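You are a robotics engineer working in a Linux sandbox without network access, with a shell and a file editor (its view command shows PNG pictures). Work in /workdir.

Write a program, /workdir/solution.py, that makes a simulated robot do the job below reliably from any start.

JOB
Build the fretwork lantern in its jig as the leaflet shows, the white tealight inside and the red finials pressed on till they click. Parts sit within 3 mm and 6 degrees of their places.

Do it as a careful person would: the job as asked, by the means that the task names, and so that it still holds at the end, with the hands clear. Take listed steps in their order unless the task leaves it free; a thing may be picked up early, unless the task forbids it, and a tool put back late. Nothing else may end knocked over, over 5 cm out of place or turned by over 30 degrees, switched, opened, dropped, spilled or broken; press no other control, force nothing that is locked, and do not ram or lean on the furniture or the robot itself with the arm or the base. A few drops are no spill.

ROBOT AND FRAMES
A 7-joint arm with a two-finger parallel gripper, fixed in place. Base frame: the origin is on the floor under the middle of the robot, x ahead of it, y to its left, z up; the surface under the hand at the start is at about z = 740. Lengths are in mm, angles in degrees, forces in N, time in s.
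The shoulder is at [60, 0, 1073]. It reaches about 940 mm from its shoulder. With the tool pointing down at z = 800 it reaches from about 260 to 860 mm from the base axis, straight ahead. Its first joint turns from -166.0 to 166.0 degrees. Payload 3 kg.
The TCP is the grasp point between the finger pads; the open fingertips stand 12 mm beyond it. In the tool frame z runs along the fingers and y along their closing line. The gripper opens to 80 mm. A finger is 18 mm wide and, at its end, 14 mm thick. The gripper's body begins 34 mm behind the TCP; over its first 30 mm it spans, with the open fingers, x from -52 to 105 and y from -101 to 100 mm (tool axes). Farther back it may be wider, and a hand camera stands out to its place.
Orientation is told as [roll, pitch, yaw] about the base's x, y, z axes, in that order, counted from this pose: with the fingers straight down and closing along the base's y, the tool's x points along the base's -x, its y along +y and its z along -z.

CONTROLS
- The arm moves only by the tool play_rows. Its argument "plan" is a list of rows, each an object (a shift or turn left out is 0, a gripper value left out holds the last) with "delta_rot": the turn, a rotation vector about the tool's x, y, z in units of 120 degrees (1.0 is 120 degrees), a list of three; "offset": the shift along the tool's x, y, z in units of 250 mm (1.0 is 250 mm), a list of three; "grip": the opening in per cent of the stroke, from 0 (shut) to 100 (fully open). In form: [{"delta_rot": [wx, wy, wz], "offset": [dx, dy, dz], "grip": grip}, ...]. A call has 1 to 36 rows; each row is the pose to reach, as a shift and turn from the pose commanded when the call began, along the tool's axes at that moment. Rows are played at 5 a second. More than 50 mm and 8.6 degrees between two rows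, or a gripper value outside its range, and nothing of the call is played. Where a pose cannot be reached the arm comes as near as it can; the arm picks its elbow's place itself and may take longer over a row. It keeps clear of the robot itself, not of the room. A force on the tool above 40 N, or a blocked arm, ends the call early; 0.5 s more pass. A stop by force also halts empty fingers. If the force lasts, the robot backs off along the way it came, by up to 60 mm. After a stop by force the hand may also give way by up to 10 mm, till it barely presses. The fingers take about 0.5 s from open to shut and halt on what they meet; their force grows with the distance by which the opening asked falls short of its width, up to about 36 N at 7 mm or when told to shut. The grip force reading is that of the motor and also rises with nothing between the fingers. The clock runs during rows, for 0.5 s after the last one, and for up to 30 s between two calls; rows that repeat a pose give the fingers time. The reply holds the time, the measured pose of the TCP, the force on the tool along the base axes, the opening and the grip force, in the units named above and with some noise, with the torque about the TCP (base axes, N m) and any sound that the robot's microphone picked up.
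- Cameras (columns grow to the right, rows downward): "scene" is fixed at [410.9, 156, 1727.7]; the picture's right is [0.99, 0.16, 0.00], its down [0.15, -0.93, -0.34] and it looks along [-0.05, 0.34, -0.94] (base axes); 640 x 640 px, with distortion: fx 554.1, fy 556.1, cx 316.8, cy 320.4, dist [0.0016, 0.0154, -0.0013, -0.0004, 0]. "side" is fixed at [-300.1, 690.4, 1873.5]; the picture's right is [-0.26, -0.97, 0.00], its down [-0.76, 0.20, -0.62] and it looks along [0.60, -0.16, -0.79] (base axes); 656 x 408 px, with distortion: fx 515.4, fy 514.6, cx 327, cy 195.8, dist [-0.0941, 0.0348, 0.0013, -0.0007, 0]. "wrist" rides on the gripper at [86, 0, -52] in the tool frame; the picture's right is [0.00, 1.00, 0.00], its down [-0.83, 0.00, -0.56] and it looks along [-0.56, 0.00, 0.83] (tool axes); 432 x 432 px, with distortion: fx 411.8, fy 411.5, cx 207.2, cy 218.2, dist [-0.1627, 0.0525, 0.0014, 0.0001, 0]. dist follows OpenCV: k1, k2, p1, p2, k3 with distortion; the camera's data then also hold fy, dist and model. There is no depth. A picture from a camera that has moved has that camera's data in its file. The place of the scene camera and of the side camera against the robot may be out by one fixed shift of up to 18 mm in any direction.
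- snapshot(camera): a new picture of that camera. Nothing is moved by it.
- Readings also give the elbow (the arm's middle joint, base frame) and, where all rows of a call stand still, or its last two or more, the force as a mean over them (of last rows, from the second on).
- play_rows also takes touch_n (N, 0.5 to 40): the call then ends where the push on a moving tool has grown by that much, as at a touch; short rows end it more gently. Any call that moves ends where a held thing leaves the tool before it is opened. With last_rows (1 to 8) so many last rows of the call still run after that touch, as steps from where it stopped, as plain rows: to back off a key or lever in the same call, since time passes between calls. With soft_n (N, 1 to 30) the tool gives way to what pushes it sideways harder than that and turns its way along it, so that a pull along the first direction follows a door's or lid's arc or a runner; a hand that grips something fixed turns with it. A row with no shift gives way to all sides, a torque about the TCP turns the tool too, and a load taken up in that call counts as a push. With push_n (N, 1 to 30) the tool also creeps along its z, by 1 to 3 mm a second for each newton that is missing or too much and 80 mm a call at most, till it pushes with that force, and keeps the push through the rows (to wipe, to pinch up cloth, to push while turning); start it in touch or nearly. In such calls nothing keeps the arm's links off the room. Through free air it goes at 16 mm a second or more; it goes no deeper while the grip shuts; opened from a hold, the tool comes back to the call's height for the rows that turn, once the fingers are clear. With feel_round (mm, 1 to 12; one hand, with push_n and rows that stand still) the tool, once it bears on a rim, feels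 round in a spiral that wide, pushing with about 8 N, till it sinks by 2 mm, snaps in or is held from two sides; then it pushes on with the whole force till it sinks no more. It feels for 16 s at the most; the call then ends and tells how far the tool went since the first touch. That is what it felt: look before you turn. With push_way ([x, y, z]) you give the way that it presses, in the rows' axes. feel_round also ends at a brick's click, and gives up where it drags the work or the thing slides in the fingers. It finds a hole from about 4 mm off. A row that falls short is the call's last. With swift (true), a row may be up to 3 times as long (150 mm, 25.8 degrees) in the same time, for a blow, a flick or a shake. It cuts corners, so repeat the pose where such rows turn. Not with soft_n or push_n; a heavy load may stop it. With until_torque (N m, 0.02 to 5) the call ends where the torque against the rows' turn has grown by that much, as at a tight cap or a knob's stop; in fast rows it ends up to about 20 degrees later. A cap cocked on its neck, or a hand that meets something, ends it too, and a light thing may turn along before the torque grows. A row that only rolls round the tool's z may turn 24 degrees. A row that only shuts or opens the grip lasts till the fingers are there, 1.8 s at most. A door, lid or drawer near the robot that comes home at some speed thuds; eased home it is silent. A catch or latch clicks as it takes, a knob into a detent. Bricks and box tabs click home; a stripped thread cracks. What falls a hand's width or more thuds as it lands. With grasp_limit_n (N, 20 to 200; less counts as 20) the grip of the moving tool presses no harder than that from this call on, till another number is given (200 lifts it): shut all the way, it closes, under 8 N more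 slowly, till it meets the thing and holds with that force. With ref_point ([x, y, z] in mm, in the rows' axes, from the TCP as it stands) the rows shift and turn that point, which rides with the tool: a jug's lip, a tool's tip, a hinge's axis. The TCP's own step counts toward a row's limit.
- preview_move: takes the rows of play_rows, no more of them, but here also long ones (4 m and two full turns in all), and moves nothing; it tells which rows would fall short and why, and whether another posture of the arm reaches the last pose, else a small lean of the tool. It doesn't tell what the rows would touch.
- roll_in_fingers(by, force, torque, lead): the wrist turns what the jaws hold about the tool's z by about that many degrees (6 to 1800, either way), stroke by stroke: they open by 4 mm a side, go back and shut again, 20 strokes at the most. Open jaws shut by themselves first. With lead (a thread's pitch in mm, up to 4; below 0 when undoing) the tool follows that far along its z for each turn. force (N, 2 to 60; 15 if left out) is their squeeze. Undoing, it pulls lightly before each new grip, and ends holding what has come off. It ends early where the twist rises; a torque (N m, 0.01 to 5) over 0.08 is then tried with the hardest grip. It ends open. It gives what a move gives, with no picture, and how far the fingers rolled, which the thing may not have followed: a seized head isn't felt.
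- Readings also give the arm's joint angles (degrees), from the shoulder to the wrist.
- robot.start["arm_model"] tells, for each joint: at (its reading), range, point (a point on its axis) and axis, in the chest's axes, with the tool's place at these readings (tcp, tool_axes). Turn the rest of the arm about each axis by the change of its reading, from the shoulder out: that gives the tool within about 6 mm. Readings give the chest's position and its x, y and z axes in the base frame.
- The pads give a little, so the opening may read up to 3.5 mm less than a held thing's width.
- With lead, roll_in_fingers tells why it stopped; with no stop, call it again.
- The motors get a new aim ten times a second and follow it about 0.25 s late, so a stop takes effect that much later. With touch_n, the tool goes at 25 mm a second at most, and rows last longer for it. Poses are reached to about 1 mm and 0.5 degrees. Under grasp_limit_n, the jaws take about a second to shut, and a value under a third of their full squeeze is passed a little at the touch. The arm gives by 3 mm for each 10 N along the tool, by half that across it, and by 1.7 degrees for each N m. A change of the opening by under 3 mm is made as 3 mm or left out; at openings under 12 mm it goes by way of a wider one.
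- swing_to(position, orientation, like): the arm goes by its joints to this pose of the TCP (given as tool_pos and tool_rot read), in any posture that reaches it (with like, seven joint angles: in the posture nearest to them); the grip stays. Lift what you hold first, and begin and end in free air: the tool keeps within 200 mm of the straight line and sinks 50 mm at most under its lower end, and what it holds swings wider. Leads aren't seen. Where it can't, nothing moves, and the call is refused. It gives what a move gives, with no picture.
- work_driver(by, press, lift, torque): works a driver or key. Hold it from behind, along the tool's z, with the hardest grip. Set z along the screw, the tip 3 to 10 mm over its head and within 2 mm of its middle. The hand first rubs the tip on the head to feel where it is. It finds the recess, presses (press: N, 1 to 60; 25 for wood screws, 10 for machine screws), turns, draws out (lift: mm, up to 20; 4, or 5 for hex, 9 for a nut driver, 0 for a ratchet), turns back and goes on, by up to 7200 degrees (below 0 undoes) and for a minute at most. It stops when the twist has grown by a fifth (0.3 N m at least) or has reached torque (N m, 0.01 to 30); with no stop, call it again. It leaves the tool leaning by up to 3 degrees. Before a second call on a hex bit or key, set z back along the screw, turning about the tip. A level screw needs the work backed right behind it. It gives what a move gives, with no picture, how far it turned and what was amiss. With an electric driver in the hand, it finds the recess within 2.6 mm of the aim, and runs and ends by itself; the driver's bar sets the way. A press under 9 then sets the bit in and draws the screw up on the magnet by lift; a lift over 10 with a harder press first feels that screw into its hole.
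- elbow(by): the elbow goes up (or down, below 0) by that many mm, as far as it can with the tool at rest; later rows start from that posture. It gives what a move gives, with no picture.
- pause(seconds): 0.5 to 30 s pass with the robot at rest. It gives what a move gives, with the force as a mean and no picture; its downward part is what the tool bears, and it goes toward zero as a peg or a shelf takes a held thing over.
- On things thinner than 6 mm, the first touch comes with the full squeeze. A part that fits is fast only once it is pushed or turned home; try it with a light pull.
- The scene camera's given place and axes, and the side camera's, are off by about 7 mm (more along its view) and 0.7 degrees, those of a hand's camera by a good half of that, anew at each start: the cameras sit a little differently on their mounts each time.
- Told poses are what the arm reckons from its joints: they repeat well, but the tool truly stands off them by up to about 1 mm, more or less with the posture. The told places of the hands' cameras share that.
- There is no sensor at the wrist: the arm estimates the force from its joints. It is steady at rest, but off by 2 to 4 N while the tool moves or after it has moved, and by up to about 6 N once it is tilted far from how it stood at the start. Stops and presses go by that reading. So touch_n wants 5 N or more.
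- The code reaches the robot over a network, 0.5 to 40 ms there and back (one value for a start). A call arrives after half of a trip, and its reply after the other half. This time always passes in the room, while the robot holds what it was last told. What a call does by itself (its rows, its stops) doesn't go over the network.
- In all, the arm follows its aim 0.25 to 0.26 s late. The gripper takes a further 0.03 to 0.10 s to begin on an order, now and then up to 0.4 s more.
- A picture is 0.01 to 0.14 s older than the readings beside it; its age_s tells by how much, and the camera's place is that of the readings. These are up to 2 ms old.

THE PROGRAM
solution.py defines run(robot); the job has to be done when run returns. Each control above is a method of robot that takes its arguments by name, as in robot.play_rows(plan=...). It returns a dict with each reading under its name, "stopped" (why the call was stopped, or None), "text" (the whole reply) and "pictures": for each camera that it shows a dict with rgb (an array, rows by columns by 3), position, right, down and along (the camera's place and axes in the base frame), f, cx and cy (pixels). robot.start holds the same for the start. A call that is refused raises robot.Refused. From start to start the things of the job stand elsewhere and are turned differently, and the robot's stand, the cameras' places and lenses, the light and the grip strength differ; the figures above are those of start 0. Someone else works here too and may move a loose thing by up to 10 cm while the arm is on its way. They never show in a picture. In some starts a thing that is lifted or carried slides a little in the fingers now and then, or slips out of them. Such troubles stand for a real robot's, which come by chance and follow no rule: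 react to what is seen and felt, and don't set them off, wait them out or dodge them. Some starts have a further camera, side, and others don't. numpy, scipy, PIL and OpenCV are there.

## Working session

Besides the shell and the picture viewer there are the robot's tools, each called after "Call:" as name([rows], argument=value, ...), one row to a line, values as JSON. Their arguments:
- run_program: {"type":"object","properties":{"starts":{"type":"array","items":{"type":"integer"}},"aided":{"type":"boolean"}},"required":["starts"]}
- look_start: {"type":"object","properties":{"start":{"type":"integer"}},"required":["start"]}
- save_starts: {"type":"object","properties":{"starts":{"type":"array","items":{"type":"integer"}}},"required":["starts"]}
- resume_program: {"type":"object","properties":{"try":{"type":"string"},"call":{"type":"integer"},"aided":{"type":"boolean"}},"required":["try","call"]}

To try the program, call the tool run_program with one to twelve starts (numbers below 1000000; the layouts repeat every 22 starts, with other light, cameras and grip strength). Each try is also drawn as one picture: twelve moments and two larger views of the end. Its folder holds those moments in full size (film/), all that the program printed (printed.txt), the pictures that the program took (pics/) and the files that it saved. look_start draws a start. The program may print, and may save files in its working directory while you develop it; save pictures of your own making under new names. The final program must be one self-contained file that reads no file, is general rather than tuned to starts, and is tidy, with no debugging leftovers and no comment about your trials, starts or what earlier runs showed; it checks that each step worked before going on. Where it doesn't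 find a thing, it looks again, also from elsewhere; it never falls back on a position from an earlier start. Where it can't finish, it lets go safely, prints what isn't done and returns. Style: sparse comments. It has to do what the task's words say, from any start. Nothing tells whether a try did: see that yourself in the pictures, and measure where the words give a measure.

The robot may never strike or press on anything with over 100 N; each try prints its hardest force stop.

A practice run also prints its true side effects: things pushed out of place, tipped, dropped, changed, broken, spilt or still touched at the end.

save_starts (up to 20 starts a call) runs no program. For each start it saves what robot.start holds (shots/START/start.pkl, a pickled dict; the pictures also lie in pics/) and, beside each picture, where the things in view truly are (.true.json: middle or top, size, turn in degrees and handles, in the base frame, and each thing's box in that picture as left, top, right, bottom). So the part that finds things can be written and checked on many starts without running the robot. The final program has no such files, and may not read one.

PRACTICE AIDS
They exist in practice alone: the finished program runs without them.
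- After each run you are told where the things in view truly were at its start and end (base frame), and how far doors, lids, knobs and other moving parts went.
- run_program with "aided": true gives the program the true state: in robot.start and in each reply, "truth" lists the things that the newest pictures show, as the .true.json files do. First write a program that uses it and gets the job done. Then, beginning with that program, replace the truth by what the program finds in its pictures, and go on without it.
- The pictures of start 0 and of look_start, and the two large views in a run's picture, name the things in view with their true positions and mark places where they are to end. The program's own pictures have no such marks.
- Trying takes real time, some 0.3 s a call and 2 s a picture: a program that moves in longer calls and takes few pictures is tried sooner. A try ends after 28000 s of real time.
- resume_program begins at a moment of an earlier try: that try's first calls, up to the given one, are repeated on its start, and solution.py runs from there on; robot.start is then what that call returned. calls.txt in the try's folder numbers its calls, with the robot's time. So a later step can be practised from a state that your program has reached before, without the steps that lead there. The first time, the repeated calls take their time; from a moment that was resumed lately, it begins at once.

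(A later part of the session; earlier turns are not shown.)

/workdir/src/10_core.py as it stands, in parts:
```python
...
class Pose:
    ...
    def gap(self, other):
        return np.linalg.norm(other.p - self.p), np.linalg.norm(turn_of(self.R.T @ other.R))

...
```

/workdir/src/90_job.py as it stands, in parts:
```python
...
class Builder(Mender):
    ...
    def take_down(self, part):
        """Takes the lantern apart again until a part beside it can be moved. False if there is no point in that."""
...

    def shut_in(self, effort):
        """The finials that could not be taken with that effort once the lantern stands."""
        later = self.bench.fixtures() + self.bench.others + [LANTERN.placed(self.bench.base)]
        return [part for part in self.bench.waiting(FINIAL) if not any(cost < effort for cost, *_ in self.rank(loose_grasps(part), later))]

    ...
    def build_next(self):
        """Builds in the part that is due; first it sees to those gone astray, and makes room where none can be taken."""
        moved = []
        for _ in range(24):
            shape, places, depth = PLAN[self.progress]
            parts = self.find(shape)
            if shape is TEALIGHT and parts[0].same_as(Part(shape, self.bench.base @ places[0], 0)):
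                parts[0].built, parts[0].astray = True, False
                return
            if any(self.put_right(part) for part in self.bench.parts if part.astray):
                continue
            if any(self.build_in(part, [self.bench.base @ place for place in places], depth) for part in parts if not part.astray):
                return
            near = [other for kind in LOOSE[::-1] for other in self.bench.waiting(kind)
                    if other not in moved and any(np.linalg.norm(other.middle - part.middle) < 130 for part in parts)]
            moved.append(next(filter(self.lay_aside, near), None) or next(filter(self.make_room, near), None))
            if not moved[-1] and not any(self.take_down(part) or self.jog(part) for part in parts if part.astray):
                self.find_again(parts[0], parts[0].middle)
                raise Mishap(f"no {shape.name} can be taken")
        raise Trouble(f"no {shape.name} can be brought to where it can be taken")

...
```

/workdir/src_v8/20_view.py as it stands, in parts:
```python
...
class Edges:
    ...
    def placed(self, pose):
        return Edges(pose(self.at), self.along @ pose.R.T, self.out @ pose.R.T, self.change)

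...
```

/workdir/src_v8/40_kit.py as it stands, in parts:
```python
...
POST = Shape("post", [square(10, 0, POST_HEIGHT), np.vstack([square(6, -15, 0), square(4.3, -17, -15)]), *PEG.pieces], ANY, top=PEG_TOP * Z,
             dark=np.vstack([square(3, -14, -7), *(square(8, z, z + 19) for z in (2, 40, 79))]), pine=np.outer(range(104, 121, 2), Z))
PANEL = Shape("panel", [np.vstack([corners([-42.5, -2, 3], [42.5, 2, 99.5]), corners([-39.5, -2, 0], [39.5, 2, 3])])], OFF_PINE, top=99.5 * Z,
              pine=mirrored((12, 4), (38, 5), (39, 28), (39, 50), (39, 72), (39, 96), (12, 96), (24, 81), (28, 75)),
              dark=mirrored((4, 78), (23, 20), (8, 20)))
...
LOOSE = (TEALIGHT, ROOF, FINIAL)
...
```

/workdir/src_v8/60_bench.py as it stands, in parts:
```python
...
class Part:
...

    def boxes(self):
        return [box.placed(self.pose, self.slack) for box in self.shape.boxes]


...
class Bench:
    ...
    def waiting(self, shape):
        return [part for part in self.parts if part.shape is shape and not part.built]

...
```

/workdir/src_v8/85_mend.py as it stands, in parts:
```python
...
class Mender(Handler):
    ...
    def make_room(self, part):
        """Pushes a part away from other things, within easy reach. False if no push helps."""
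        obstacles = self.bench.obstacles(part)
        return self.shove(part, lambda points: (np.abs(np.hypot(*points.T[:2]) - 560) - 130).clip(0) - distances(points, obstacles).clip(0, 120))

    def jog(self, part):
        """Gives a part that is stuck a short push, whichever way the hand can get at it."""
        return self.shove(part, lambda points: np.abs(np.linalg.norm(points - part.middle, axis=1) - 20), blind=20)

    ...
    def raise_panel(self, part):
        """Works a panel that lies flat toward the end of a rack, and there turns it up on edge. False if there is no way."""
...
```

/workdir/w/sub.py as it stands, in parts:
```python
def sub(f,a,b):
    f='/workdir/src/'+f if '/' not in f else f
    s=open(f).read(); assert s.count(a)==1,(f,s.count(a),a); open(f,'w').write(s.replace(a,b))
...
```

```bash
cd /workdir && cat src/75_grasp.py src/80_take.py
```

```text
# ---------------------------------------------------------------- grasps

class Grasp:
    """A pose of the tool, the opening to come with, the width to expect, and a cost.

    With the tool aside of the part, one finger sweeps the part in. It is let go by the drop above its place.
    """

    def __init__(self, centred, width, play, cost, aside=0, drop=0):
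        self.centred, self.pose, self.drop = centred, centred + aside * centred.R[:, 1], drop
        self.width, self.opening, self.cost = width, width + 2 * (play + abs(aside)), cost
        self.up = unit(Z - centred.R[2, 1] * centred.R[:, 1])


def over(point, yaw, pitch, floor, roll=0, reach=0):
    """The tool straight over the point, its fingers, which reach so far to each side, just touching the floor's height."""
    R = tool(yaw, pitch, roll)
    return Pose([point[0], point[1], floor + np.abs(R[2]) @ (9, reach, 12)], R)


def grasps(part):
    pose, middle = part.pose, part.middle
    if part.shape is TEALIGHT:
        return [Grasp(over(middle, yaw, pitch, pose.p[2] + 6.5), 38, 6, 0.3 * abs(pitch), drop=2)
                for yaw in range(0, 360, 10) for pitch in (0, 15, 28, 38, 47, -15, -26)]
    if part.shape is POST and pose.R[2, 2] < 0.9:
        return [Grasp(over(pose([0, 0, 85]), heading(pose.R[:, 2]), pitch, middle[2] - 8.5), 20, 5, 45 - pitch) for pitch in (45, 40)]
    if part.shape is POST:
        return [Grasp(over(pose.p, pose.yaw + yaw, 0, pose.p[2] + POST_HEIGHT - 18), 20, 5, 0) for yaw in (0, 90, 180, 270)]
    if part.shape is PANEL and pose.R[2, 2] < 0.9:
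        return [Grasp(over(pose([0, 0, 90]), heading(pose.R[:, 2]), 45, middle[2] + 20), 4, 7, 0)]
    if part.shape is PANEL:
        return [Grasp(over(pose([x, 0, 0]), pose.yaw + yaw, pitch, pose.p[2] + 78), 4, 7, 0.2 * abs(x) + 0.5 * abs(pitch), drop=0.4 * abs(pitch))
                for yaw in (0, 180) for x in (0, 12, -12, 24, -24) for pitch in (0, 8, -8, 16, 24, 32)]
    if part.shape is ROOF:
        return [Grasp(over(middle, pose.yaw + yaw, pitch, pose.p[2] + ROOF_THICK + 2.5), 46.5, 5,
                      0.5 * abs(pitch) + 0.2 * abs(wrap(yaw - 45, 90))) for yaw in range(0, 360, 15) for pitch in (0, 15, -15, 28)]
    if pose.R[2, 2] > 0.9:
        return [Grasp(over(pose.p, yaw, pitch, pose.p[2] + 1.3), 19.5, 4, 0.1 * abs(pitch + 25), drop=2)
                for yaw in range(0, 360, 20) for pitch in (-25, 0, 20)]
    return [Grasp(over(pose([0, 0, 11]), heading(pose.R[:, 2]), pitch, middle[2] - 8.5), 19.5, 5, 0.2 * abs(pitch - 40), drop=6)
            for pitch in (40, 45, 32, 25)]


@functools.cache
def lying_grasps():
    """Grasps of a finial that lies along x, from the point 10 mm along it and the lowest level for the fingertips."""
    found = []
    for yaw, pitch in itertools.product(range(0, 360, 5), (0, 12, 24, 34, 44, -12, -22)):
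        skew = abs(wrap(yaw, 180))
        width, centre = np.interp(skew, (0, 30, 45, 90), (19.5, 24, 25.5, 25)), np.interp(skew, (0, 90), (-1, 2.5))
        cost = np.interp(skew, (0, 15, 45, 75, 90), (0, 4, 25, 16, 8)) + 0.15 * abs(pitch)
        ways = [(0, 0, 0, 3), (0, 3.7, 0, 3), (7, 0, 0, 3), (-7, 0, 0, 3), (0, 1, 12, 3), (0, 1, -12, 3)]
        for roll, rise, aside, play in ways + [(0, 0, 0, 1.5), (0, 3.7, 0, 1.5), (7, 2, 0, 1.5), (-7, 2, 0, 1.5)] * (skew <= 20):
            pose = over(centre * X, yaw, pitch, rise, roll, width / 2 + 17)
            found.append((pose, width, play, cost + abs(roll) + rise + 0.7 * abs(aside) + 6 * (3 - play), aside))
    return found


def loose_grasps(part):
    """Any way to take a finial that is good enough to lay it down elsewhere."""
    if part.pose.R[2, 2] > 0.9:
        return grasps(part)
    frame = Pose(part.pose(10 * Z), Rz(heading(part.pose.R[:, 2]))).at_height(part.middle[2] - 8.5)
    return [Grasp(frame @ pose, *rest) for pose, *rest in lying_grasps()]


def any_grasps(part, table):
    """Ways to take a part however it lies."""
    round_about = [Rz(yaw) @ X for yaw in range(0, 180, 15)]
    points, ways_across, width, most_lean = {
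        TEALIGHT: ([8.5 * Z, 14.5 * Z], round_about, 38, 180),
        POST: (np.outer((94, 85, 60, 35, 10), Z), (X, Y), 20, 180),
        PANEL: (mirrored((8, 90), (30, 90), (32, 70), (32, 50), (32, 30), (30, 10), (8, 10)), [Y], 4, 180),
        ROOF: ([25 * Z], round_about, 46.5, 12),
        FINIAL: ([10 * Z], round_about, 19.5, 180)}[part.shape]
    found = []
    for across in np.vstack([ways_across, np.negative(ways_across)]) @ part.pose.R.T:
        roll, down = np.degrees(np.arcsin(min(abs(across[2]), 1))), unit(across[2] * across - Z + 1e-9)
        for pitch in np.arange(-45, 46, 11.25) if roll < 60 else ():
            R = np.c_[np.cross(across, down), across, down] @ turn(pitch * Y)
            if -R[:, 2] @ part.pose.R[:, 2] >= np.cos(np.radians(most_lean)) - 1e-6:
                found += [Grasp(Pose(point - rise * down, R), width, play, 0.1 * (abs(pitch) + roll + i) + 0.6 * rise + 6 - play)
                          for i, point in enumerate(part.pose(points)) for rise in (0, 3.5, 7) for play in (6, 3)]
    if not found:
        return []
    p, R = as_arrays([grasp.pose for grasp in found])
    free = np.minimum(clearance(carried(BODY, p, R), part.boxes()) - 2, clearance(fingers(p, R, [g.opening for g in found]), [table_top(table)]))
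    return [grasp for grasp, gap in zip(found, free) if gap > 0.8]


def telltales(shape, eye):
    """The edges by which a tealight or a finial shows how it sits in the fingers."""
    if shape is TEALIGHT:
        return circle([0, 0, 17], 19.1, DARKER, 96) + circle([0, 0, 17], 18.5, LIGHTER, 48)
    outline, rim = silhouette(shape.pieces, eye, shape.change, 1.0), circle([0, 0, 0], 9.5, ANY, 48)
    return outline + rim[rim.facing(eye) > 0.2] + circle([0, 0, 0], 4, (1, 0, 0)) if eye[2] < 0 else outline


def slip(view, shape, hold):
    """How far a held part has slid along the fingers, and whether it has tipped between them."""
    slides = np.arange(-15, 50) / 3
    shifts = (slides[:, None, None] * Z + np.outer((-0.4, 0, 0.4), Y)).reshape(-1, 3) @ view.hand.R.T
    scores = []
    for tilt in (0, -20, -14, 14, 20) if shape is FINIAL else (0,):
        pose = view.hand @ Pose(R=turn(tilt * Y)) @ hold
        edges = telltales(shape, pose.inv()(view.pose.p)).placed(pose)
        scores.append(len(edges) * response(view, edges, shifts, 1.2).reshape(-1, 3).max(1))
    upright = scores[0]
    slid = upright.max() > 1.2 * upright[np.abs(slides) < 1.2].max()
    note("slip", None, slides[upright.argmax()], upright.max(), upright[np.abs(slides) < 1.2].max(), np.max(scores, 1))
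    return slides[upright.argmax()] * slid, np.max(scores) > 1.25 * upright.max()


# ---------------------------------------------------------------- taking and placing

HOVER, EMPTY = 35.0, 1.0


class Handler(Mover):
    """Takes parts up, puts them into their places, and makes sure of each."""

    def __init__(self, robot):
        super().__init__(robot)
        self.busy, self.grasp, self.gripped, self.source = None, None, None, None
        self.tried = []

    def spot(self, part, view):
        """Takes the part's pose afresh from a close view."""
        shape, spot = part.shape, Pose(part.middle).at_height(self.bench.table)
        kinds, reach, spread, least = [[part.pose]], 12, ON_TABLE, 0.55
        if part.astray:
            view.block(self.bench.obstacles(part))
            reach, spread, least = 2, (1, 1, 1, 0.5, 0.5, 0.5), 0.25
        elif shape is FINIAL:
            kinds = [resting(FINIAL, spot), [spot @ Pose(R=Rz(yaw)) @ ON_SHOULDER for yaw in range(0, 360, 15)]]
        elif shape is TEALIGHT:
            spread = (*ON_TABLE[:5], 0.01)
        elif shape is ROOF or part.pose.R[2, 2] < 0.9:
            kinds = [[part.pose.turned(spot, yaw) for yaw in (-3, 0, 3)]]
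        else:
            reach, spread, least = 3, (*ON_TABLE[:5], 3), 0.3
        share, pose = best(locate(view, shape, guesses, Pose(part.middle), reach, spread) for guesses in kinds)
        note("spot", part, share, pose)
        if share < least:
            raise Mishap(f"the {shape.name} is not where it was")
        part.pose, part.slack = pose, 0.5

    def staleness(self, poses):
        """A cost for each time that about the same pose has been tried."""
        p, R = as_arrays(poses)
        return sum(15 * ((np.linalg.norm(p - old.p, axis=1) < 10) & ((R * old.R).sum((1, 2)) > 2.9)) for old in self.tried)

    def rank(self, options, obstacles, count=10):
        """The easiest few of the grasps that can be made, each with its cost and posture."""
        options, ranked = sorted(options, key=lambda grasp: grasp.cost), []
        for i in range(0, len(options), 200):
            batch = options[i:i + 200]
            if len(ranked) == count and ranked[-1][0] < batch[0].cost + 5:
                break
            poses = [grasp.pose for grasp in batch]
            q, cost = self.judge(poses, [grasp.opening for grasp in batch], obstacles)
            cost += [grasp.cost for grasp in batch] + 0.01 * np.abs(q - self.arm.q).sum(1) + self.staleness(poses)
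            cost[clearance(fingers(*as_arrays(poses), [grasp.width for grasp in batch]), obstacles) < 0.5] = np.inf
            ranked = sorted(ranked + [item for item in zip(cost, batch, q) if np.isfinite(item[0])], key=lambda item: item[0])[:count]
        return ranked

    def choose(self, part, options, goals):
        """The easiest grasp that also serves for one of the goals. Gives it with its posture, the goal, and that posture."""
        obstacles, moves = self.bench.obstacles(part), [goal @ part.pose.inv() for goal in goals]
        options = [grasp for grasp in options if any(move.R[2] @ grasp.pose.R[:, 2] < -0.35 for move in moves)]
        for count in (10, 150):
            pairs = [(*item, move) for item in self.rank(options, obstacles, count) for move in moves]
            if not pairs:
                return None
            cost, grasp, q, move = zip(*pairs)
            q_goal, total = self.judge([by @ way.centred + way.drop * Z for way, by in zip(grasp, move)], [way.width + 10 for way in grasp], obstacles)
            total += cost + 0.015 * np.abs(q_goal - q).sum(1)
            i = total.argmin()
            if np.isfinite(total[i]):
                return grasp[i], q[i], move[i] @ part.pose, q_goal[i]

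    def pick(self, part, ways, goals):
        """Takes the part up. Gives the goal that suits the grasp and its posture, or None if there is no way."""
        arm, looked = self.arm, False
        for _ in range(5):
            plan = self.choose(part, ways(part), goals)
            if not plan:
                return None
            grasp, q, goal, q_goal = plan
            above, self.busy = grasp.pose + grasp.up * (140 if part.shape is ROOF else 65), part
            if looked and np.all(np.less(arm.pose.gap(above), (20, 20))):
                break
            self.travel(above, q)
            arm.grip(max(grasp.opening, 44) if part.shape is FINIAL else grasp.opening)
            self.spot(part, arm.look())
            looked = True
        else:
            raise Mishap(f"the {part.shape.name} does not stay put")
        arm.move(above, grip=grasp.opening, rest=1)
        self.tried.append(grasp.pose)
        if not arm.move(grasp.pose, step=5, touch_n=7):
            raise Mishap(f"the fingers met something beside the {part.shape.name}")
        arm.settle(grasp.pose)
        self.hold = grasp.centred.inv() @ part.pose + grasp.pose.inv()(arm.pose.p) * vec(-1, 0, -1)
        width = arm.grip(0, 20 if part.shape is TEALIGHT else 200)
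        note("grip", part, width, grasp)
        if not -(7 if part.shape is FINIAL else 3.5) < width - grasp.width < 3:
            raise Mishap(f"the {part.shape.name} is not between the fingers")
        self.tried.pop()
        self.held, self.grasp, self.gripped, self.source = part, grasp, width, arm.q
        note("look", part)
        arm.move(grasp.pose + 40 * Z, step=15)
        note("look", part)
        self.feel_hold()
        return goal, q_goal

    def feel_hold(self):
        if self.arm.width < 0.5 * self.gripped:
            raise Mishap(f"the {self.held.shape.name} slipped in the fingers")

    def check_hold(self):
        """Makes sure that the part is still held, and allows for a slide where a picture can show it."""
        shape = self.held.shape
        self.feel_hold()
        if shape in (TEALIGHT, FINIAL):
            view = self.arm.look()
            view.hidden[:] = 0
            slide, tipped = slip(view, shape, self.hold)
            if tipped:
                raise Mishap(f"the {shape.name} sits askew in the fingers")
            self.hold += slide * Z
            note("hold", self.held, slide, self.hold)

    def lower(self, goal, depth, tip):
        """Feels the held part down into the tool's goal, which it enters by the depth. Gives how far short it stops."""
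        arm, entry = self.arm, goal + (depth + 3) * Z
        if arm.move(entry, step=5, touch_n=7):
            arm.settle(entry, tip)
            steps = ((max(depth - 7, 4), 2), (4, 5), (-1.5, 2))
            all(arm.move(goal + height * Z, step=step, touch_n=7) for height, step in (steps if depth > 13 else steps[2:]))
        note("lowered", self.held, arm.pose.p - goal.p)
        return arm.pose.p[2] - goal.p[2]

    def insert(self, goal, depth, foot):
        """Puts the held part into its place, trying round it if need be. Gives how far short of it the tool stops."""
        arm, depth, early = self.arm, depth - self.grasp.drop, 0
        fingers_way, ahead = arm.pose.R[:, 2], unit(np.cross(arm.pose.R[:, 1], Z))
        for yaw, aside in ((0, 0), (0, 0), (0, 1.8), (180, 1.8), (90, 1.8), (270, 1.8)):
            self.check_hold()
            aim = goal @ self.hold.inv() + self.grasp.drop * Z + aside * Rz(yaw) @ ahead
            aim += early * (fingers_way / fingers_way[2] - Z)
            arm.move(aim.at_height(arm.aim.p[2]))
            short = self.lower(aim, depth, self.hold([0, 0, foot]))
            self.feel_hold()
            if short < min(depth - 3.3, 16):
                return short
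            if self.held.shape not in (TEALIGHT, FINIAL):
                # A touch above where the place begins tells how far the part has slid.
                early = max(early, short - depth)
            arm.move(aim + (max(depth, short) + 15) * Z, step=15)
        raise Mishap(f"the {self.held.shape.name} does not go in")

    def release(self, play=5):
        arm, self.held = self.arm, None
        if arm.width > EMPTY:
            arm.grip(min(arm.width + 2 * play, 80))
        arm.move(arm.pose + 65 * Z, step=20)

    def set_down(self, place, like, height):
        """Takes the held part over the place, feels it down from that height, and lets go."""
        part, aim = self.held, place @ self.hold.inv()
        aim += max(0.3, 1.2 - clearance(fingers(*as_arrays([aim]), self.arm.width + 6), [table_top(self.bench.table)])[0]) * Z
        self.travel(aim + height * Z, like)
        self.arm.settle(aim + height * Z)
        all(self.arm.move(aim + above * Z, step=step, touch_n=7) for above, step in ((8, 4), (0, 1.5)))
        if self.arm.width < EMPTY:
            raise Mishap(f"the {part.shape.name} slipped out of the fingers")
        self.release(3)
        part.pose, part.slack, part.built = place, 1.0 if part.shape in (POST, PANEL) else 3.0, False

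    def let_go(self):
        """Frees the hand; what it still holds goes back where it came from."""
        note("let go", self.held)
        if self.held:
            self.arm.move(self.arm.aim, rest=6)
        if self.held and self.arm.width > EMPTY:
            self.set_down(self.held.pose, self.source, 65)
        else:
            self.release()

    def press(self, part, forces):
        """Presses the part home with the shut fingertips. Gives how far it then stands proud."""
        arm, seated = self.arm, part.pose(part.shape.top) + 12 * Z
        arm.grip(0)
        if not self.go_to_best([Pose(seated + 18 * Z, tool(self.bench.site.yaw + yaw)) for yaw in range(0, 360, 45)], 0, 0):
            raise Trouble(f"the {part.shape.name} cannot be pressed")
        above = arm.aim
        for force in forces:
            arm.move(above + -36 * Z, step=1, touch_n=force)
            proud, clicked = arm.pose.p[2] - seated[2], arm.reply.get("heard")
            note("press", part, clicked, arm.pose.p - seated)
            arm.move(above)
            if proud < (2.5 if clicked or part.shape is not FINIAL else 1):
                break
        arm.move(above + 47 * Z)
        return proud

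    def in_place(self, part):
        """Whether the hand's camera sees the part where it belongs."""
        shape = PEG if part.shape is POST else part.shape
        share, pose = locate(self.arm.look(), shape, [part.pose], Pose(part.pose(shape.middle)), 1, (1, 1, 3, 0.01, 0.01, 0.01))
        note("check", part, share, pose, pose.p - part.pose.p)
        return share > 0.35 and np.linalg.norm((pose.p - part.pose.p)[:2]) < 3

    def put_in(self, part, ways, goals, depth):
        """Takes the part to one of the goals, which it enters by the depth. Gives how far short it stopped; None if there is no way."""
        plan = self.pick(part, ways, goals)
        if not plan:
            return None
        goal, q = plan
        self.travel(goal @ self.hold.inv() + (depth + HOVER) * Z, q)
        note("look", part)
        short = self.insert(goal, depth, -depth if part.shape is POST else 0)
        note("look", part)
        if self.grasp.drop:
            self.arm.move(self.arm.pose + 1.8 * Z)
        self.release()
        part.pose, part.built = goal, False
        return short

    def build_in(self, part, goals, depth):
        """Puts the part in, presses it home and checks it. False if there is no way to take it."""
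        short = self.put_in(part, grasps, goals, depth)
        if short is None:
            return False
        if part.shape is FINIAL or short > 2.5:
            short = self.press(part, (19, 26, 33) if part.shape is FINIAL else (8, 14))
        part.built, part.astray = abs(short) <= 2.5, abs(short) > 2.5
        if part.astray or not self.in_place(part):
            raise Mishap(f"the {part.shape.name} does not sit in its place")
        self.busy = None
        return True
```

```bash
cd /workdir && cat src/85_mend.py; cat w/t21.py; cat w/dry.py; cat w/sub.py
```

```text
# ---------------------------------------------------------------- putting things right

def pushes(part, table, left):
    """Ways to push a part along, about so far left of its middle: the tool behind it, the direction, and a cost."""
    points, flattest = part.pose(np.vstack(part.shape.pieces)), min(part.pose.R.T, key=lambda axis: abs(axis[2]))
    for bearing in heading(flattest) + np.arange(0, 360, 30 if part.shape in (TEALIGHT, FINIAL) else 90):
        way = Rz(bearing) @ X
        along = (points - part.middle) @ way
        floor = max(points[along < along.min() + 20, 2].min(), table) + 1.2
        for off, yaw, pitch in itertools.product((0, 8, -8), range(0, 360, 30), (0, 20, 35, -20)):
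            behind = part.middle + (along.min() - 21) * way + (left + off) * np.cross(Z, way)
            if not pitch or yaw % 180 == 90 or part.shape is not PANEL:
                yield over(behind, bearing + yaw, pitch, floor), way, 0.3 * abs(pitch) + 15 * (yaw % 90 > 0) + abs(off)


def arc(wall, yaw, length, angles):
    """The tool's poses in which the edge of a fingertip turns a panel up about its foot at the wall."""
    return [wall @ Pose([14 + length * np.cos(a) + 2.5 * np.sin(a), 0, 12 + length * np.sin(a) + 1.2 * np.cos(a)], tool(yaw))
            for a in np.radians(angles)]


class Mender(Handler):
    """Finds parts that have got away, and brings them to where they can be taken the right way."""

    def survey(self, side=1, tidy=True):
        self.stand_aside(side)
        view = self.arm.overview()
        self.bench.survey(view, tidy)
        return view

    def look_for(self, shape, near, overview, guesses=()):
        """Looks from all sides for a part that the bench does not know. Gives it, or None."""
        bench, pose = self.bench, None
        views, spot = [bench.weigh(overview, shape)], vec(*near[:2], bench.table + 40)
        for distance, yaws in ((390, (0, 120, 240)), (290, (45, 135, 225, 315)), (240, (0, 90, 180, 270))):
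            for yaw in yaws:
                view = self.view_of(spot, distance, (5, 20, -10), (yaw, yaw - 25, yaw + 25))
                views += [bench.weigh(view, shape)] if view else []
            share, pose = track_down(views, shape, bench.site, [*guesses, *filter(None, [pose])])
            note("looked for", None, shape.name, share, pose and bench.site.inv()(pose(shape.middle)), pose and (bench.site.R.T @ pose.R)[:, 2])
            if share > 0.55 and len(views) > 4 and np.linalg.norm(pose(shape.middle) - spot) < 60:
                poses = alike(shape, right_way_up(views, pose) if shape is PANEL else pose)
                return Part(shape, min(poses, key=lambda pose: pose.R[2, 0]), 1.0, astray=True)
            if share > 0.25:
                spot = pose(shape.middle)

    def find_again(self, part, near):
        bench, overview = self.bench, self.survey(tidy=False)
        bench.parts = [other for other in bench.parts if other is not part]
        found = part.shape in bench.missing() and self.look_for(part.shape, near, overview, [part.pose])
        if found:
            bench.parts.append(part if part.same_as(found) else found)

    def recover(self):
        """Frees the hand and finds afresh the part that it was busy with."""
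        self.let_go()
        if self.busy:
            near = self.arm.pose.p
            self.arm.move(self.arm.pose.at_height(max(near[2], self.bench.table + 200)))
            self.find_again(self.busy, near)
            self.busy = None

    def read_grooves(self, post):
        """Turns the post's pose so that its grooves face +x and +y."""
        view = self.view_of(post.pose([0, 0, POST_HEIGHT]), 160, (34, 20))
        if not view:
            raise Mishap("a post's grooves cannot be seen")
        post.pose = locate(view, PEG, [post.pose], post.pose + POST_HEIGHT * Z, 4, (5, 5, 0.01, 0.01, 0.01, 0.01))[1]
        spots = [[(Rz(yaw) @ vec(x, y, POST_HEIGHT)) for x in (7, 8.5) for y in ys] for ys in ((-2, 0, 2), (6, 7, 8)) for yaw in (0, 90, 180, 270)]
        rgb = np.log(view.sample(view.project(post.pose(spots))) + 4)
        odd = np.abs((rgb[:4] - np.median(rgb[4:], axis=(0, 1))) @ np.array([[3, -3, 0], [0.3, 0.3, 0]]).T).sum(2).mean(1)
        note("grooves", post, odd)
        post.pose = post.pose @ Pose(R=Rz(90 * (odd + np.roll(odd, -1)).argmax()))

    def ways_to_take(self, part):
        return any_grasps(part, self.bench.table) if part.astray else loose_grasps(part) if part.shape is FINIAL else grasps(part)

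    def lay_aside(self, part):
        """Moves a part to a free spot where it can be taken the right way. False if there is no way."""
        bench, shape = self.bench, part.shape
        obstacles, rest = bench.obstacles(part) + [LANTERN.placed(bench.base)], Pose() if part.built else AT_REST[shape]
        poses = [bench.site @ Pose([x, y, 0], Rz(yaw)) @ rest
                 for x in (-140, -175, -210, -245) for y in range(-240, 241, 40) for yaw in range(0, 360, 45)]
        wanted = [box.placed(other.pose, 90) for other in bench.parts if other.astray and other is not part for box in other.shape.boxes]
        room = clearance(carried(shape.boxes, *as_arrays(poses)), obstacles + wanted)
        laid = [Part(shape, pose, 0) for pose, gap in zip(poses, room) if gap > 28]
        if not laid:
            return False
        cost = self.judge([grasps(option)[0].pose for option in laid], 45, obstacles)[1]
        cost += 0.02 * np.array([np.linalg.norm(option.middle - part.middle) for option in laid])
        plan = self.pick(part, self.ways_to_take, [laid[i].pose for i in np.argsort(cost)[:16] if np.isfinite(cost[i])])
        if plan:
            self.set_down(*plan, 25)
            part.astray, self.busy = part.astray and shape not in LOOSE, None
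        return bool(plan)

    def put_in_rack(self, part):
        """Stands a post or a panel in a free place of its rack. False if there is no way."""
        bench = self.bench
        places, depth = (POST_PLACES, TENON) if part.shape is POST else (PANEL_PLACES, SLOT_DEPTH)
        poses = [pose for place in places for pose in alike(part.shape, bench.site @ place)]
        room = clearance(carried(part.shape.boxes, *as_arrays(poses)), [box for other in bench.parts if other is not part for box in other.boxes()])
        if self.put_in(part, self.ways_to_take, [pose for pose, gap in zip(poses, room) if gap > 5], depth) is None:
            return False
        if part.shape is POST:
            self.read_grooves(part)
        part.astray, self.busy = False, None
        return True

    def push(self, part, start, q, shift):
        """Comes down beside the part with shut fingers and pushes it. False if it met something on the way."""
        arm, self.busy = self.arm, part
        self.tried.append(start)
        arm.grip(0)
        self.travel(start + 65 * Z, q)
        if not arm.move(start, step=5, touch_n=7):
            raise Mishap(f"the fingers met something beside the {part.shape.name}")
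        arm.settle(start)
        note("push", part, self.bench.site.inv()(start.p), self.bench.site.R.T @ shift, np.round(arm.reply["tool_rot"]))
        return arm.move(start + shift, step=3, touch_n=7)

    def shove(self, part, badness, left=0, blind=0):
        """Pushes a part to where its place is least bad; for the blind stretch it may meet things. False if no push helps."""
        obstacles, steps = self.bench.obstacles(part), np.arange(0, 181, 20)
        starts, ways, cost = zip(*pushes(part, self.bench.table, left))
        shifts = (np.array(ways)[:, None] * steps[:, None]).reshape(-1, 3)
        q, tight = self.judge([start + step * way for start, way in zip(starts, ways) for step in steps], 0, obstacles)
        q, tight = q.reshape(len(starts), -1, 7), tight.reshape(len(starts), -1)
        moved = carried(part.shape.boxes, part.pose.p + shifts + 3 * Z, np.tile(part.pose.R, (len(shifts), 1, 1)))
        tight[(clearance(moved, obstacles).reshape(tight.shape) < -2) & (steps > blind)] = np.inf
        tight[:, 1:][np.abs(np.diff(q, axis=1)).max(2) > 30] = np.inf
        tight[clearance(carried(BODY, *as_arrays(starts)), part.boxes()) < 12] = np.inf
        gain = (badness(part.middle[None]) - badness(part.middle + shifts)).reshape(tight.shape)
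        cost = np.maximum.accumulate(tight, 1) + np.vstack(np.add(cost, self.staleness(starts)))
        worth = np.where(gain > 8, gain - 0.05 * steps - 0.5 * cost, -np.inf)
        i, k = np.unravel_index(worth.argmax(), worth.shape)
        if np.isinf(worth[i, k]):
            return False
        self.push(part, starts[i], q[i, 0], (steps[k] + 8) * ways[i])
        self.arm.move(self.arm.pose + -5 * ways[i])
        self.recover()
        return True

    def make_room(self, part):
        """Pushes a part away from other things, within easy reach. False if no push helps."""
        obstacles = self.bench.obstacles(part)
        return self.shove(part, lambda points: (np.abs(np.hypot(*points.T[:2]) - 560) - 130).clip(0) - distances(points, obstacles).clip(0, 120))

    def jog(self, part):
        """Gives a part that is stuck a short push, whichever way the hand can get at it."""
        return self.shove(part, lambda points: np.abs(np.linalg.norm(points - part.middle, axis=1) - 20), blind=20)

    def side_to_raise(self, part, wall):
        """The hand's turn and posture in which it can raise a panel at that wall, or None."""
        for yaw in (90, 270):
            q, cost = self.judge(arc(wall, yaw, 170, [0]) + arc(wall, yaw, 85, range(0, 91, 10)), 0, self.bench.obstacles(part))
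            if np.isfinite(cost).all() and np.abs(np.diff(q[:, 6])).max() < 90:
                return yaw, q[0]

    def raise_panel(self, part):
        """Works a panel that lies flat toward the end of a rack, and there turns it up on edge. False if there is no way."""
        site, zones, skew = self.bench.site, [], wrap(part.pose.yaw - self.bench.site.yaw, 90)
        for wall, half in RACK_ENDS:
            ahead, aside, height = (site @ wall).inv()(part.middle)
            here = site @ wall @ Pose([0, aside, 0])
            side = 0 < ahead < 122 and abs(aside) < half - 6 and height < 6 and abs(skew) < 22 and self.side_to_raise(part, here)
            if side:
                return self.turn_up(part, here, *side, square=abs(skew) < 12)
            if self.side_to_raise(part, site @ wall):
                zones.append(Box([70, 20 - half, 0], [105, half - 20, 200], site @ wall))

        def off_zone(points):
            return distances(points, zones) + 2 * distances(points, [LANE.placed(site)])

        def unturned(points):
            return 2 * np.abs(np.linalg.norm(points - part.middle, axis=1) - 1.3 * abs(skew)) + 0.3 * off_zone(points)

        return bool(zones) and (abs(skew) >= 22 and self.shove(part, unturned, 27 * np.sign(skew)) or self.shove(part, off_zone))

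    def turn_up(self, part, wall, yaw, q, square):
        """Pushes a flat panel against the wall; if it lay square to that, goes on to stand it up there."""
        arm = self.arm
        start, end = (arc(wall, yaw, length, [0])[0] for length in (wall.inv()(part.pose(PANEL.pieces[0]))[:, 0].max() + 8, 80))
        self.push(part, start, q, end.p - start.p)
        length = wall.inv()(arm.pose.p)[0] - 14
        note("at wall", part, length, wrap(part.pose.yaw - wall.yaw, 90))
        if square and length < 103:
            arm.move(*arc(wall, yaw, length - 1.3, np.arange(2.5, 91, 2.5)), rest=2)
            arm.move(arm.aim + 6 * Z, step=1)
        else:
            arm.move(arm.pose + 5 * wall.R[:, 0])
        self.recover()
        return True

    def put_right(self, part):
        """Brings a part nearer to a pose from which it can be built in. False if there is no way."""
        if self.lay_aside(part) if part.shape in LOOSE else self.put_in_rack(part) or self.lay_aside(part) and self.put_in_rack(part):
            return True
        return self.raise_panel(part) if part.shape is PANEL else self.make_room(part)
from t8 import *
def case(s,at,yaw,z=0,nposts=3):
    m=make(s); b=m.bench; t=b.waiting(TEALIGHT)[0]; t.pose=b.base@PLAN[0][1][0]; t.built=True
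    P=b.waiting(POST)[::-1]
    for i in range(nposts): P[i].pose=b.base@PLAN[1+i][1][0]; P[i].built=True
    p=P[nposts]; p.astray=True; p.pose=b.site@Pose([*at,z],Rz(yaw))@AT_REST[POST]; return m,b,p
def whypush(m,b,p):
    obs=b.obstacles(p); S,W,C=zip(*pushes(p,b.table,0)); pp,R=as_arrays(S); T=table_top(b.table)
    tips=clearance(fingers(pp,R,0),obs); body=clearance(carried(BODY,pp,R),obs+[T]); q,spare=m.arm.chain.inverse(S); wr=clearance(links(m.arm.chain,q),obs+[T]); own=clearance(carried(BODY,pp,R),p.boxes())
    mg=np.min([tips-0.8,body-2.5,spare-4,wr-5,own-12],0); print('  starts',(mg>0).sum())
    for i in np.argsort(-mg)[:4]: print('  ',b.site.inv()(pp[i]).round(),(b.site.R.T@R[i])[:,2].round(2),(b.site.R.T@R[i])[:,1].round(2),'way',(b.site.R.T@W[i]).round(1),'tips',tips[i].round(1),'body',body[i].round(1),'spare',spare[i].round(),'wr',wr[i].round(),own[i].round())
if __name__=='__main__':
  for at,yaw in (((-4,222),0),((-4,222),180),((-4,213),0),((30,204),180)):
    m,b,p=case(18,at,yaw); print(at,yaw); why(m,p,any_grasps(p,b.table)); whypush(m,b,p); EV.clear(); print('   ',m.put_right(p),EV)
from env import *
from sites import site_of
from lay import truth
import time
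EV=[]
class Rb:
    class Refused(Exception): pass
class FakeArm(Arm):
    robot=Rb
    def __init__(s,st):
        s.chain=Chain(st); s.q=np.array(st['joint angles']); p,R=s.chain.forward(s.q)[:2]; s.pose=s.aim=Pose(p[0],R[0]); s.width=80; s.stopped=None; s.reply={'heard':'snap','tool_rot':0}; s.expect=None
    def move(s,*path,grip=None,**o):
        for g in path:
            q,sp=s.chain.inverse([g],s.q)
            if np.linalg.norm(s.chain.forward(q)[0][0]-g.p)>1.5: EV.append('UNREACH')
            s.q=q[0]; s.pose=s.aim=g
        if grip is not None: s.width=grip
        return True
    def settle(s,*a): pass
    def swing(s,like): s.q=like; p,R=s.chain.forward(like)[:2]; s.pose=s.aim=Pose(p[0],R[0]); return True
    def grip(s,o,limit=0): s.width=max(o,s.expect) if o==0 and s.expect else o; return s.width
    def look(s): return None
class Dry(Builder):
    def survey(s,side=1,tidy=True): s.stand_aside(side)
    def spot(s,part,view): part.slack=0.5
    def check_hold(s): pass
    def in_place(s,part): return True
    def read_grooves(s,p): p.pose=p.pose@Pose(R=Rz(90*np.random.randint(4)))
    def choose(s,part,*a):
        r=Builder.choose(s,part,*a)
        if r: s.arm.expect=r[0].width; s.last=r[0]
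        return r
    def lower(s,goal,depth,tip): s.arm.move(goal); return 0
    def lay_aside(s,part):
        xy=s.bench.site.inv()(part.middle); r=Builder.lay_aside(s,part)
        n=sum(p.built for p in s.bench.parts)
        EV.append(f"[{n}{part.shape.name[:2]}({xy[0]:.0f},{xy[1]:.0f})"+(f" c{s.last.cost:.0f}]" if r else " NO]")); return r
    def push(s,part,start,q,shift):
        s.arm.expect=None; Builder.push(s,part,start,q,shift); b=s.bench; n=np.linalg.norm(shift)
        if abs(n%20-8)<1e-3:
            EV.append(f"push{b.site.inv()(part.middle).round()[:2]}by{(b.site.R.T@shift).round()[:2]}"); part.pose=part.pose+(shift-8*unit(shift))
            if part.shape is PANEL:
                flat=Pose([*part.middle[:2],b.table+2],Rz(heading(part.pose.R[:,2]))@turn(90*Y)@Rz(90))@Pose(-PANEL.middle)
                if clearance(carried(PANEL.boxes,*as_arrays([flat])),b.obstacles(part))[0]>0: part.pose=flat
        else:
            way=unit(shift); foot=(start.p+shift+94*way)*vec(1,1,0)+b.table*Z
            yaw=heading(way)+90*np.round((heading(part.pose.R[:,2])-heading(way))/90); R=Rz(yaw)@turn(90*Y)@Rz(90)
            L=99.5 if abs(R[:,2]@way)>0.5 else 85; skew=abs(wrap(part.pose.yaw-yaw,90))
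            s.arm.pose=s.arm.aim=start+shift-0 if 0 else Pose(start.p+shift-(L-80)*way,start.R)
            part.pose=Pose(foot-way*L/2+2*Z,R)@Pose(-PANEL.middle); s.up=(part,foot,way,L); EV.append(f'wall{b.site.inv()(foot).round()[:2]}skew{skew:.0f}')
    def recover(s):
        if getattr(s,'up',None) and s.arm.pose.p[2]>s.bench.table+60:
            part,foot,way,L=s.up; R=turn(90*np.cross(Z,way))@part.pose.R
            part.pose=min(alike(PANEL,Pose(foot-3*way+L/2*Z,R)@Pose(-PANEL.middle)),key=lambda p:p.R[2,0]); EV.append(f'RAISED{R[2,2]:.0f}')
        s.up=None; s.let_go(); s.busy=None
    def find_again(s,*a): pass
    def take_down(s,part):
        n=s.progress; r=Builder.take_down(s,part); EV.append(f'DOWN{n}>{s.progress}{"x" if part in s.hopeless else ""}' if r else 'nodown'); return r
    def find(s,shape): return s.bench.waiting(shape)[::1 if shape in LOOSE else -1]
    def press(s,part,f): s.arm.expect=None; Builder.press(s,part,f); return 0
    def build_in(s,part,*a):
        r=Builder.build_in(s,part,*a)
        if not r and part.shape is not FINIAL: EV.append('NOWAY '+part.shape.name)
        return r
_C={}
def layout(s):
    f=f'/workdir/w/cache/lay{s}.pkl'
    if os.path.exists(f): return pickle.load(open(f,'rb'))
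    st=pickle.load(open(f'/workdir/shots/{s}/start.pkl','rb')); T=site_of(s)
    run=sorted(glob.glob(f'/workdir/runs/*_start{s}/log.pkl')); b=None
    for r in run[::-1]:
        try: D=pickle.load(open(r,'rb'))
        except Exception: continue
        if not isinstance(D,dict): continue
        sc=[l for l in D['log'] if l.get('scene')]
        if sc and sc[0]['clock']<30:
            v=View(sc[0]['pic']); b=Bench.seen_in(v); break
    if b is None: v=View(st['pictures']['scene']); b=Bench.seen_in(v)
    b.site=b.base=T; b.stock(); b.survey(v)
    out=dict(leaflet=(b.leaflet.p,b.leaflet.R),parts=[(p.shape.name,p.pose.p,p.pose.R) for p in b.parts[8:]],others=[(o.pose.p,o.pose.R,o.half) for o in b.others])
    os.makedirs('/workdir/w/cache',exist_ok=True); pickle.dump(out,open(f,'wb')); return out
SH={s.name:s for s in (TEALIGHT,POST,PANEL,ROOF,FINIAL)}
def make(s,cls=Dry):
    st=pickle.load(open(f'/workdir/shots/{s}/start.pkl','rb')); L=layout(s); T=site_of(s)
    b=Bench(T,Pose(),Pose(*L['leaflet'])); b.stock()
    b.parts+=[Part(SH[n],Pose(p,R),3.0) for n,p,R in L['parts']]
    b.others=[Box(-h,h,Pose(p,R)) for p,R,h in L['others']]
    r=Rb(); r.start=st; m=cls(r); m.arm=FakeArm(st); m.bench=b; return m
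def go(m,upto=5):
    EV.clear()
    try:
        for _ in range(50):
            if m.progress<(0,1,5,9,10,14)[upto]: m.advance()
    except Trouble as e: EV.append('TROUBLE '+str(e))
if __name__=='__main__':
  for s in eval(sys.argv[1]):
    m=make(s); t0=time.time(); n=len(m.bench.parts); go(m)
    print(s,n,len(m.bench.others),sum(p.built for p in m.bench.parts),' '.join(EV),round(time.time()-t0),flush=True)
def sub(f,a,b):
    f='/workdir/src/'+f if '/' not in f else f
    s=open(f).read(); assert s.count(a)==1,(f,s.count(a),a); open(f,'w').write(s.replace(a,b))
def between(f,a,b,new):
    f='/workdir/src/'+f if '/' not in f else f
    s=open(f).read(); i=s.index(a); j=s.index(b,i) if b else len(s); open(f,'w').write(s[:i]+new+s[j:])
```

```bash
cd /workdir && cp -r src src_v9 && cat > w/ed.py <<'EOF'
from sub import *
sub('85_mend.py','''itertools.product((0, 8, -8), range(0, 360, 30), (0, 20, 35, -20)):''','''itertools.product((0, 8, -8) + (16, -16) * (part.shape is POST), range(0, 360, 30), (0, 20, 28, 35, -20)):''')
sub('85_mend.py','''        return self.raise_panel(part) if part.shape is PANEL else self.make_room(part)''','''        if part.shape is POST and any(not post.astray and post.pose.gap(part.pose)[0] < 130 for post in self.bench.waiting(POST)):
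            # It may come free once its neighbours have left the rack.
            return False
        return self.raise_panel(part) if part.shape is PANEL else self.make_room(part)''')
EOF
python3 w/ed.py && ./mk && time python3 w/t21.py; cat w/t8.py; cat w/t4.py
```

```text
1806 solution.py
(-4, 222) 0
  feasible 0
   [ 40. 222.  17.] [-0.2   0.   -0.98] [ 0. -1.  0.] cost 8 tips -14.0 body -10.7 34.8 spare 41.0 wr 40.0
   [-44. 222.  17.] [ 0.2   0.   -0.98] [0. 1. 0.] cost 9 tips -14.0 body -12.8 34.8 spare 42.0 wr 40.0
   [-44. 222.  17.] [ 0.2   0.   -0.98] [ 0. -1.  0.] cost 9 tips -14.0 body -12.8 40.0 spare 42.0 wr 40.0
   [  6. 222.  17.] [ 0.  0. -1.] [ 0. -1.  0.] cost 7 tips -14.0 body -13.0 40.0 spare 44.0 wr 40.0
  starts 2
   [ 89. 206.  22.] [ 0.    0.34 -0.94] [-1.  0.  0.] way [-1.  0.  0.] tips 3.1 body 3.8 spare 46.0 wr 40.0 37.0
   [-92. 206.  16.] [ 0.    0.34 -0.94] [-1.  0.  0.] way [ 1. -0.  0.] tips 1.0 body 3.8 spare 47.0 wr 40.0 31.0
   [ 89. 206.  23.] [ 0.29  0.5  -0.82] [ 0.87 -0.5   0.  ] way [-1.  0.  0.] tips -1.8 body 1.3 spare 34.0 wr 40.0 15.0
   [-92. 214.  16.] [ 0.57 -0.   -0.82] [-0. -1. -0.] way [ 1. -0.  0.] tips -1.7 body 3.2 spare 1.0 wr 40.0 40.0
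    True ['[4po(-4,222) NO]', 'push[ -4. 222.]by[-188.    0.]']
(-4, 222) 180
  feasible 0
   [-14. 222.  17.] [-0.2   0.   -0.98] [-0. -1.  0.] cost 9 tips -14.0 body -10.8 34.8 spare 41.0 wr 40.0
   [-39. 222.  17.] [ 0.2   0.   -0.98] [0. 1. 0.] cost 8 tips -14.0 body -11.7 34.8 spare 42.0 wr 40.0
   [-14. 222.  17.] [-0.2   0.   -0.98] [0. 1. 0.] cost 9 tips -14.0 body -11.5 40.0 spare 55.0 wr 40.0
   [ 11. 222.  17.] [ 0.2   0.   -0.98] [-0. -1.  0.] cost 9 tips -14.0 body -13.8 40.0 spare 48.0 wr 40.0
  starts 3
   [-97. 206.  22.] [ 0.    0.34 -0.94] [-1.  0. -0.] way [ 1. -0.  0.] tips 3.1 body 3.8 spare 45.0 wr 40.0 37.0
   [-97. 214.  22.] [ 0.47 -0.   -0.88] [-0. -1.  0.] way [ 1. -0.  0.] tips 2.6 body 3.0 spare 11.0 wr 40.0 40.0
   [ 84. 206.  16.] [ 0.    0.34 -0.94] [-1.  0.  0.] way [-1.  0.  0.] tips 1.0 body 3.8 spare 46.0 wr 40.0 31.0
   [-97. 214.  22.] [ 0.41  0.23 -0.88] [ 0.5  -0.87  0.  ] way [ 1. -0.  0.] tips 1.3 body 2.0 spare 10.0 wr 40.0 40.0
    True ['[4po(-4,222) NO]', 'push[ -4. 222.]by[-188.    0.]']
(-4, 213) 0
  feasible 0
   [ 40. 213.  17.] [-0.2   0.   -0.98] [ 0. -1.  0.] cost 5 tips -9.0 body -10.7 34.8 spare 40.0 wr 40.0
   [ 40. 213.  17.] [-0.2   0.   -0.98] [ 0. -1.  0.] cost 8 tips -6.0 body -10.7 34.8 spare 40.0 wr 40.0
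   [ 40. 213.  17.] [-0.2   0.   -0.98] [0. 1. 0.] cost 8 tips -6.0 body -11.5 40.0 spare 48.0 wr 40.0
   [ 40. 213.  17.] [-0.2   0.   -0.98] [0. 1. 0.] cost 5 tips -9.0 body -11.5 40.0 spare 48.0 wr 40.0
  starts 1
   [ 89. 205.  22.] [ 0.    0.34 -0.94] [-1.  0.  0.] way [-1.  0.  0.] tips 2.2 body 4.8 spare 46.0 wr 40.0 34.0
   [-92. 205.  16.] [ 0.    0.34 -0.94] [-1.  0.  0.] way [ 1. -0.  0.] tips 0.0 body 4.8 spare 47.0 wr 40.0 28.0
   [-92. 213.  16.] [ 0.57 -0.   -0.82] [-0. -1. -0.] way [ 1. -0.  0.] tips -1.7 body 3.2 spare 1.0 wr 40.0 40.0
   [ 89. 205.  22.] [-0.17  0.3  -0.94] [-0.87 -0.5  -0.  ] way [-1.  0.  0.] tips -2.2 body 0.2 spare 41.0 wr 40.0 40.0
    True ['[4po(-4,213) NO]', 'push[ -4. 213.]by[-188.    0.]']
(30, 204) 180
  feasible 0
   [ -5. 204.  14.] [ 0.  0. -1.] [-0. -1.  0.] cost 5 tips -15.0 body -12.0 40.0 spare 42.0 wr 40.0
   [ -5. 204.  14.] [ 0.  0. -1.] [0. 1. 0.] cost 5 tips -15.0 body -12.0 40.0 spare 58.0 wr 40.0
   [ -5. 204.  17.] [ 0.  0. -1.] [0. 1. 0.] cost 7 tips -15.0 body -12.0 40.0 spare 58.0 wr 40.0
   [ -5. 204.  17.] [ 0.  0. -1.] [-0. -1.  0.] cost 7 tips -15.0 body -12.0 40.0 spare 42.0 wr 40.0
  starts 1
   [-63. 204.  22.] [ 0.    0.34 -0.94] [-1.  0. -0.] way [ 1. -0.  0.] tips 2.2 body 5.8 spare 51.0 wr 40.0 31.0
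   [-63. 204.  22.] [ 0.    0.34 -0.94] [ 1. -0.  0.] way [ 1. -0.  0.] tips 2.2 body 0.0 spare 51.0 wr 40.0 31.0
   [-63. 204.  22.] [ 0.    0.47 -0.88] [ 1. -0.  0.] way [ 1. -0.  0.] tips 1.0 body 0.0 spare 53.0 wr 40.0 30.0
   [-63. 220.  22.] [ 0.    0.47 -0.88] [ 1. -0.  0.] way [ 1. -0.  0.] tips 1.4 body 0.0 spare 53.0 wr 40.0 23.0
    False ['[4po(30,204) NO]']
from t4 import *
site=Pose([665,-10,740],Rz(0))
def why(m,part,G=None):
    G=G or loose_grasps(part); obs=m.bench.obstacles(part)
    p,R=as_arrays([g.pose for g in G]); T=table_top(m.bench.table)
    tips=clearance(fingers(p,R,[g.opening for g in G]),obs); body=clearance(carried(BODY,p,R),obs); bt=clearance(carried(BODY,p,R),[T])
    q,spare=m.arm.chain.inverse([g.pose for g in G]); wr=clearance(links(m.arm.chain,q),obs+[T])
    mg=np.min([tips-0.8,body-2.5,bt-2.5,spare-4,wr-5],0); print('  feasible',(mg>0).sum())
    for i in np.argsort(-mg)[:4]: print('  ',m.bench.site.inv()(p[i]).round(),(m.bench.site.R.T@R[i])[:,2].round(2),(m.bench.site.R.T@R[i])[:,1].round(2),'cost',round(G[i].cost),'tips',tips[i].round(1),'body',body[i].round(1),bt[i].round(1),'spare',spare[i].round(),'wr',wr[i].round())
if __name__=='__main__':
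  for run in ('035_start102','033_start80','034_start14'):
    f=sorted(glob.glob(f'runs/{run}/pics/0*_scene.png'))[1].split('/')[-1][:-4]
    m=from_run(run,f,site,14); b=m.bench
    fin=min(b.waiting(FINIAL),key=lambda p:np.linalg.norm(p.middle[:2]-(891,-135)))
    print(run,'leaflet',b.leaflet.p.round(1),round(b.leaflet.yaw,1),'finial',site.inv()(fin.middle).round(1),round(heading(fin.pose.R[:,2])),[(site.inv()(o.pose.p).round()[:2],o.half.round()[:2]) for o in b.others])
    why(m,fin); EV.clear(); print('  ',m.lay_aside(fin) or m.make_room(fin),EV)
from dry import *
import dry, json
def pic(f):
    d=json.load(open(f+'.json')); d['rgb']=cv2.imread(f+'.png')[...,::-1].copy(); return d
def from_run(run,name,site,layout):
    st=pickle.load(open(f'/workdir/shots/{layout}/start.pkl','rb'))
    v=View(pic(f'/workdir/runs/{run}/pics/{name}')); b=Bench.seen_in(v); b.site=b.base=site; b.stock(); b.survey(v)
    r=Rb(); r.start=st; m=Dry(r); m.arm=FakeArm(st); m.bench=b; return m
def case85():
    m=from_run('033_start85','006_scene',Pose([478,534,740],Rz(45)),19); b=m.bench
    fin=min(b.waiting(FINIAL),key=lambda p:np.linalg.norm(p.middle[:2]-(488,699)))
    other=min(b.waiting(FINIAL),key=lambda p:np.linalg.norm(p.middle[:2]-(587,577))); other.pose=b.site@Pose([-175,40,0])@LYING
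    return m,b,fin
if __name__=='__main__':
  for nposts in (0,1,2,4):
    m,b,fin=case85()
    b.parts=[p for p in b.parts if p.shape is not TEALIGHT]
    for k,post in zip((1,0,2,3)[:nposts],b.waiting(POST)[::-1]):
        i,j=CORNERS[k]; post.pose=b.base@Pose([i*SPAN,j*SPAN,BASE_TOP]); post.built=True
    for yaw in (-15,75,165,255):
        fin.pose=Pose([558,639,740],Rz(yaw))@LYING
        EV.clear(); r=m.rank(loose_grasps(fin),b.obstacles(fin))
        old=fin.pose
        ok=m.make_room(fin); fin.pose=old
        print(nposts,yaw,b.site.inv()(fin.middle).round(),'leaf',b.leaflet.p.round(),round(b.leaflet.yaw),[round(c) for c,*_ in r[:3]],ok,EV)
real	0m31.308s
user	0m29.170s
sys	0m2.180s
```

```bash
cd /workdir && cat > w/ed.py <<'EOF'
from sub import *
sub('85_mend.py','''        if part.shape is POST and any(not post.astray and post.pose.gap(part.pose)[0] < 130 for post in self.bench.waiting(POST)):
            # It may come free once its neighbours have left the rack.
            return False
''','''        if part.shape is POST and any(not post.astray and post.near(part) for post in self.bench.waiting(POST)):
            # It may come free once its neighbours have left the rack.
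            return False
''')
sub('60_bench.py','''    def boxes(self):
        return [box.placed(self.pose, self.slack)''','''    def near(self, other):
        return np.linalg.norm(self.middle - other.middle) < 130

    def boxes(self):
        return [box.placed(self.pose, self.slack)''')
sub('90_job.py','''            near = [other for kind in LOOSE[::-1] for other in self.bench.waiting(kind)
                    if other not in moved and any(np.linalg.norm(other.middle - part.middle) < 130 for part in parts)]
''','''            near = [other for kind in LOOSE[::-1] for other in self.bench.waiting(kind) if other not in moved and any(map(other.near, parts))]
''')
sub('90_job.py','''            if not moved[-1] and not any(self.take_down(part) or self.jog(part) for part in parts if part.astray):''',
'''            if not moved[-1] and not any(self.dislodge(part) for part in parts if part.astray):''')
sub('90_job.py','''    def shut_in(self, effort):''','''    def dislodge(self, part):
        """The last means for a stray part that holds up the work."""
        return part.shape is POST and self.make_room(part) or self.take_down(part) or self.jog(part)

    def shut_in(self, effort):''')
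EOF
python3 w/ed.py && ./mk && (python3 w/dry.py "range(0,22,2)" > w/d1.txt & python3 w/dry.py "range(1,22,2)" > w/d2.txt; wait; cat w/d1.txt w/d2.txt)
```

```text
1812 solution.py
Still running in the background as job /tmp/bash_jobs.1000/a7e867494059 (pid 14430).
```

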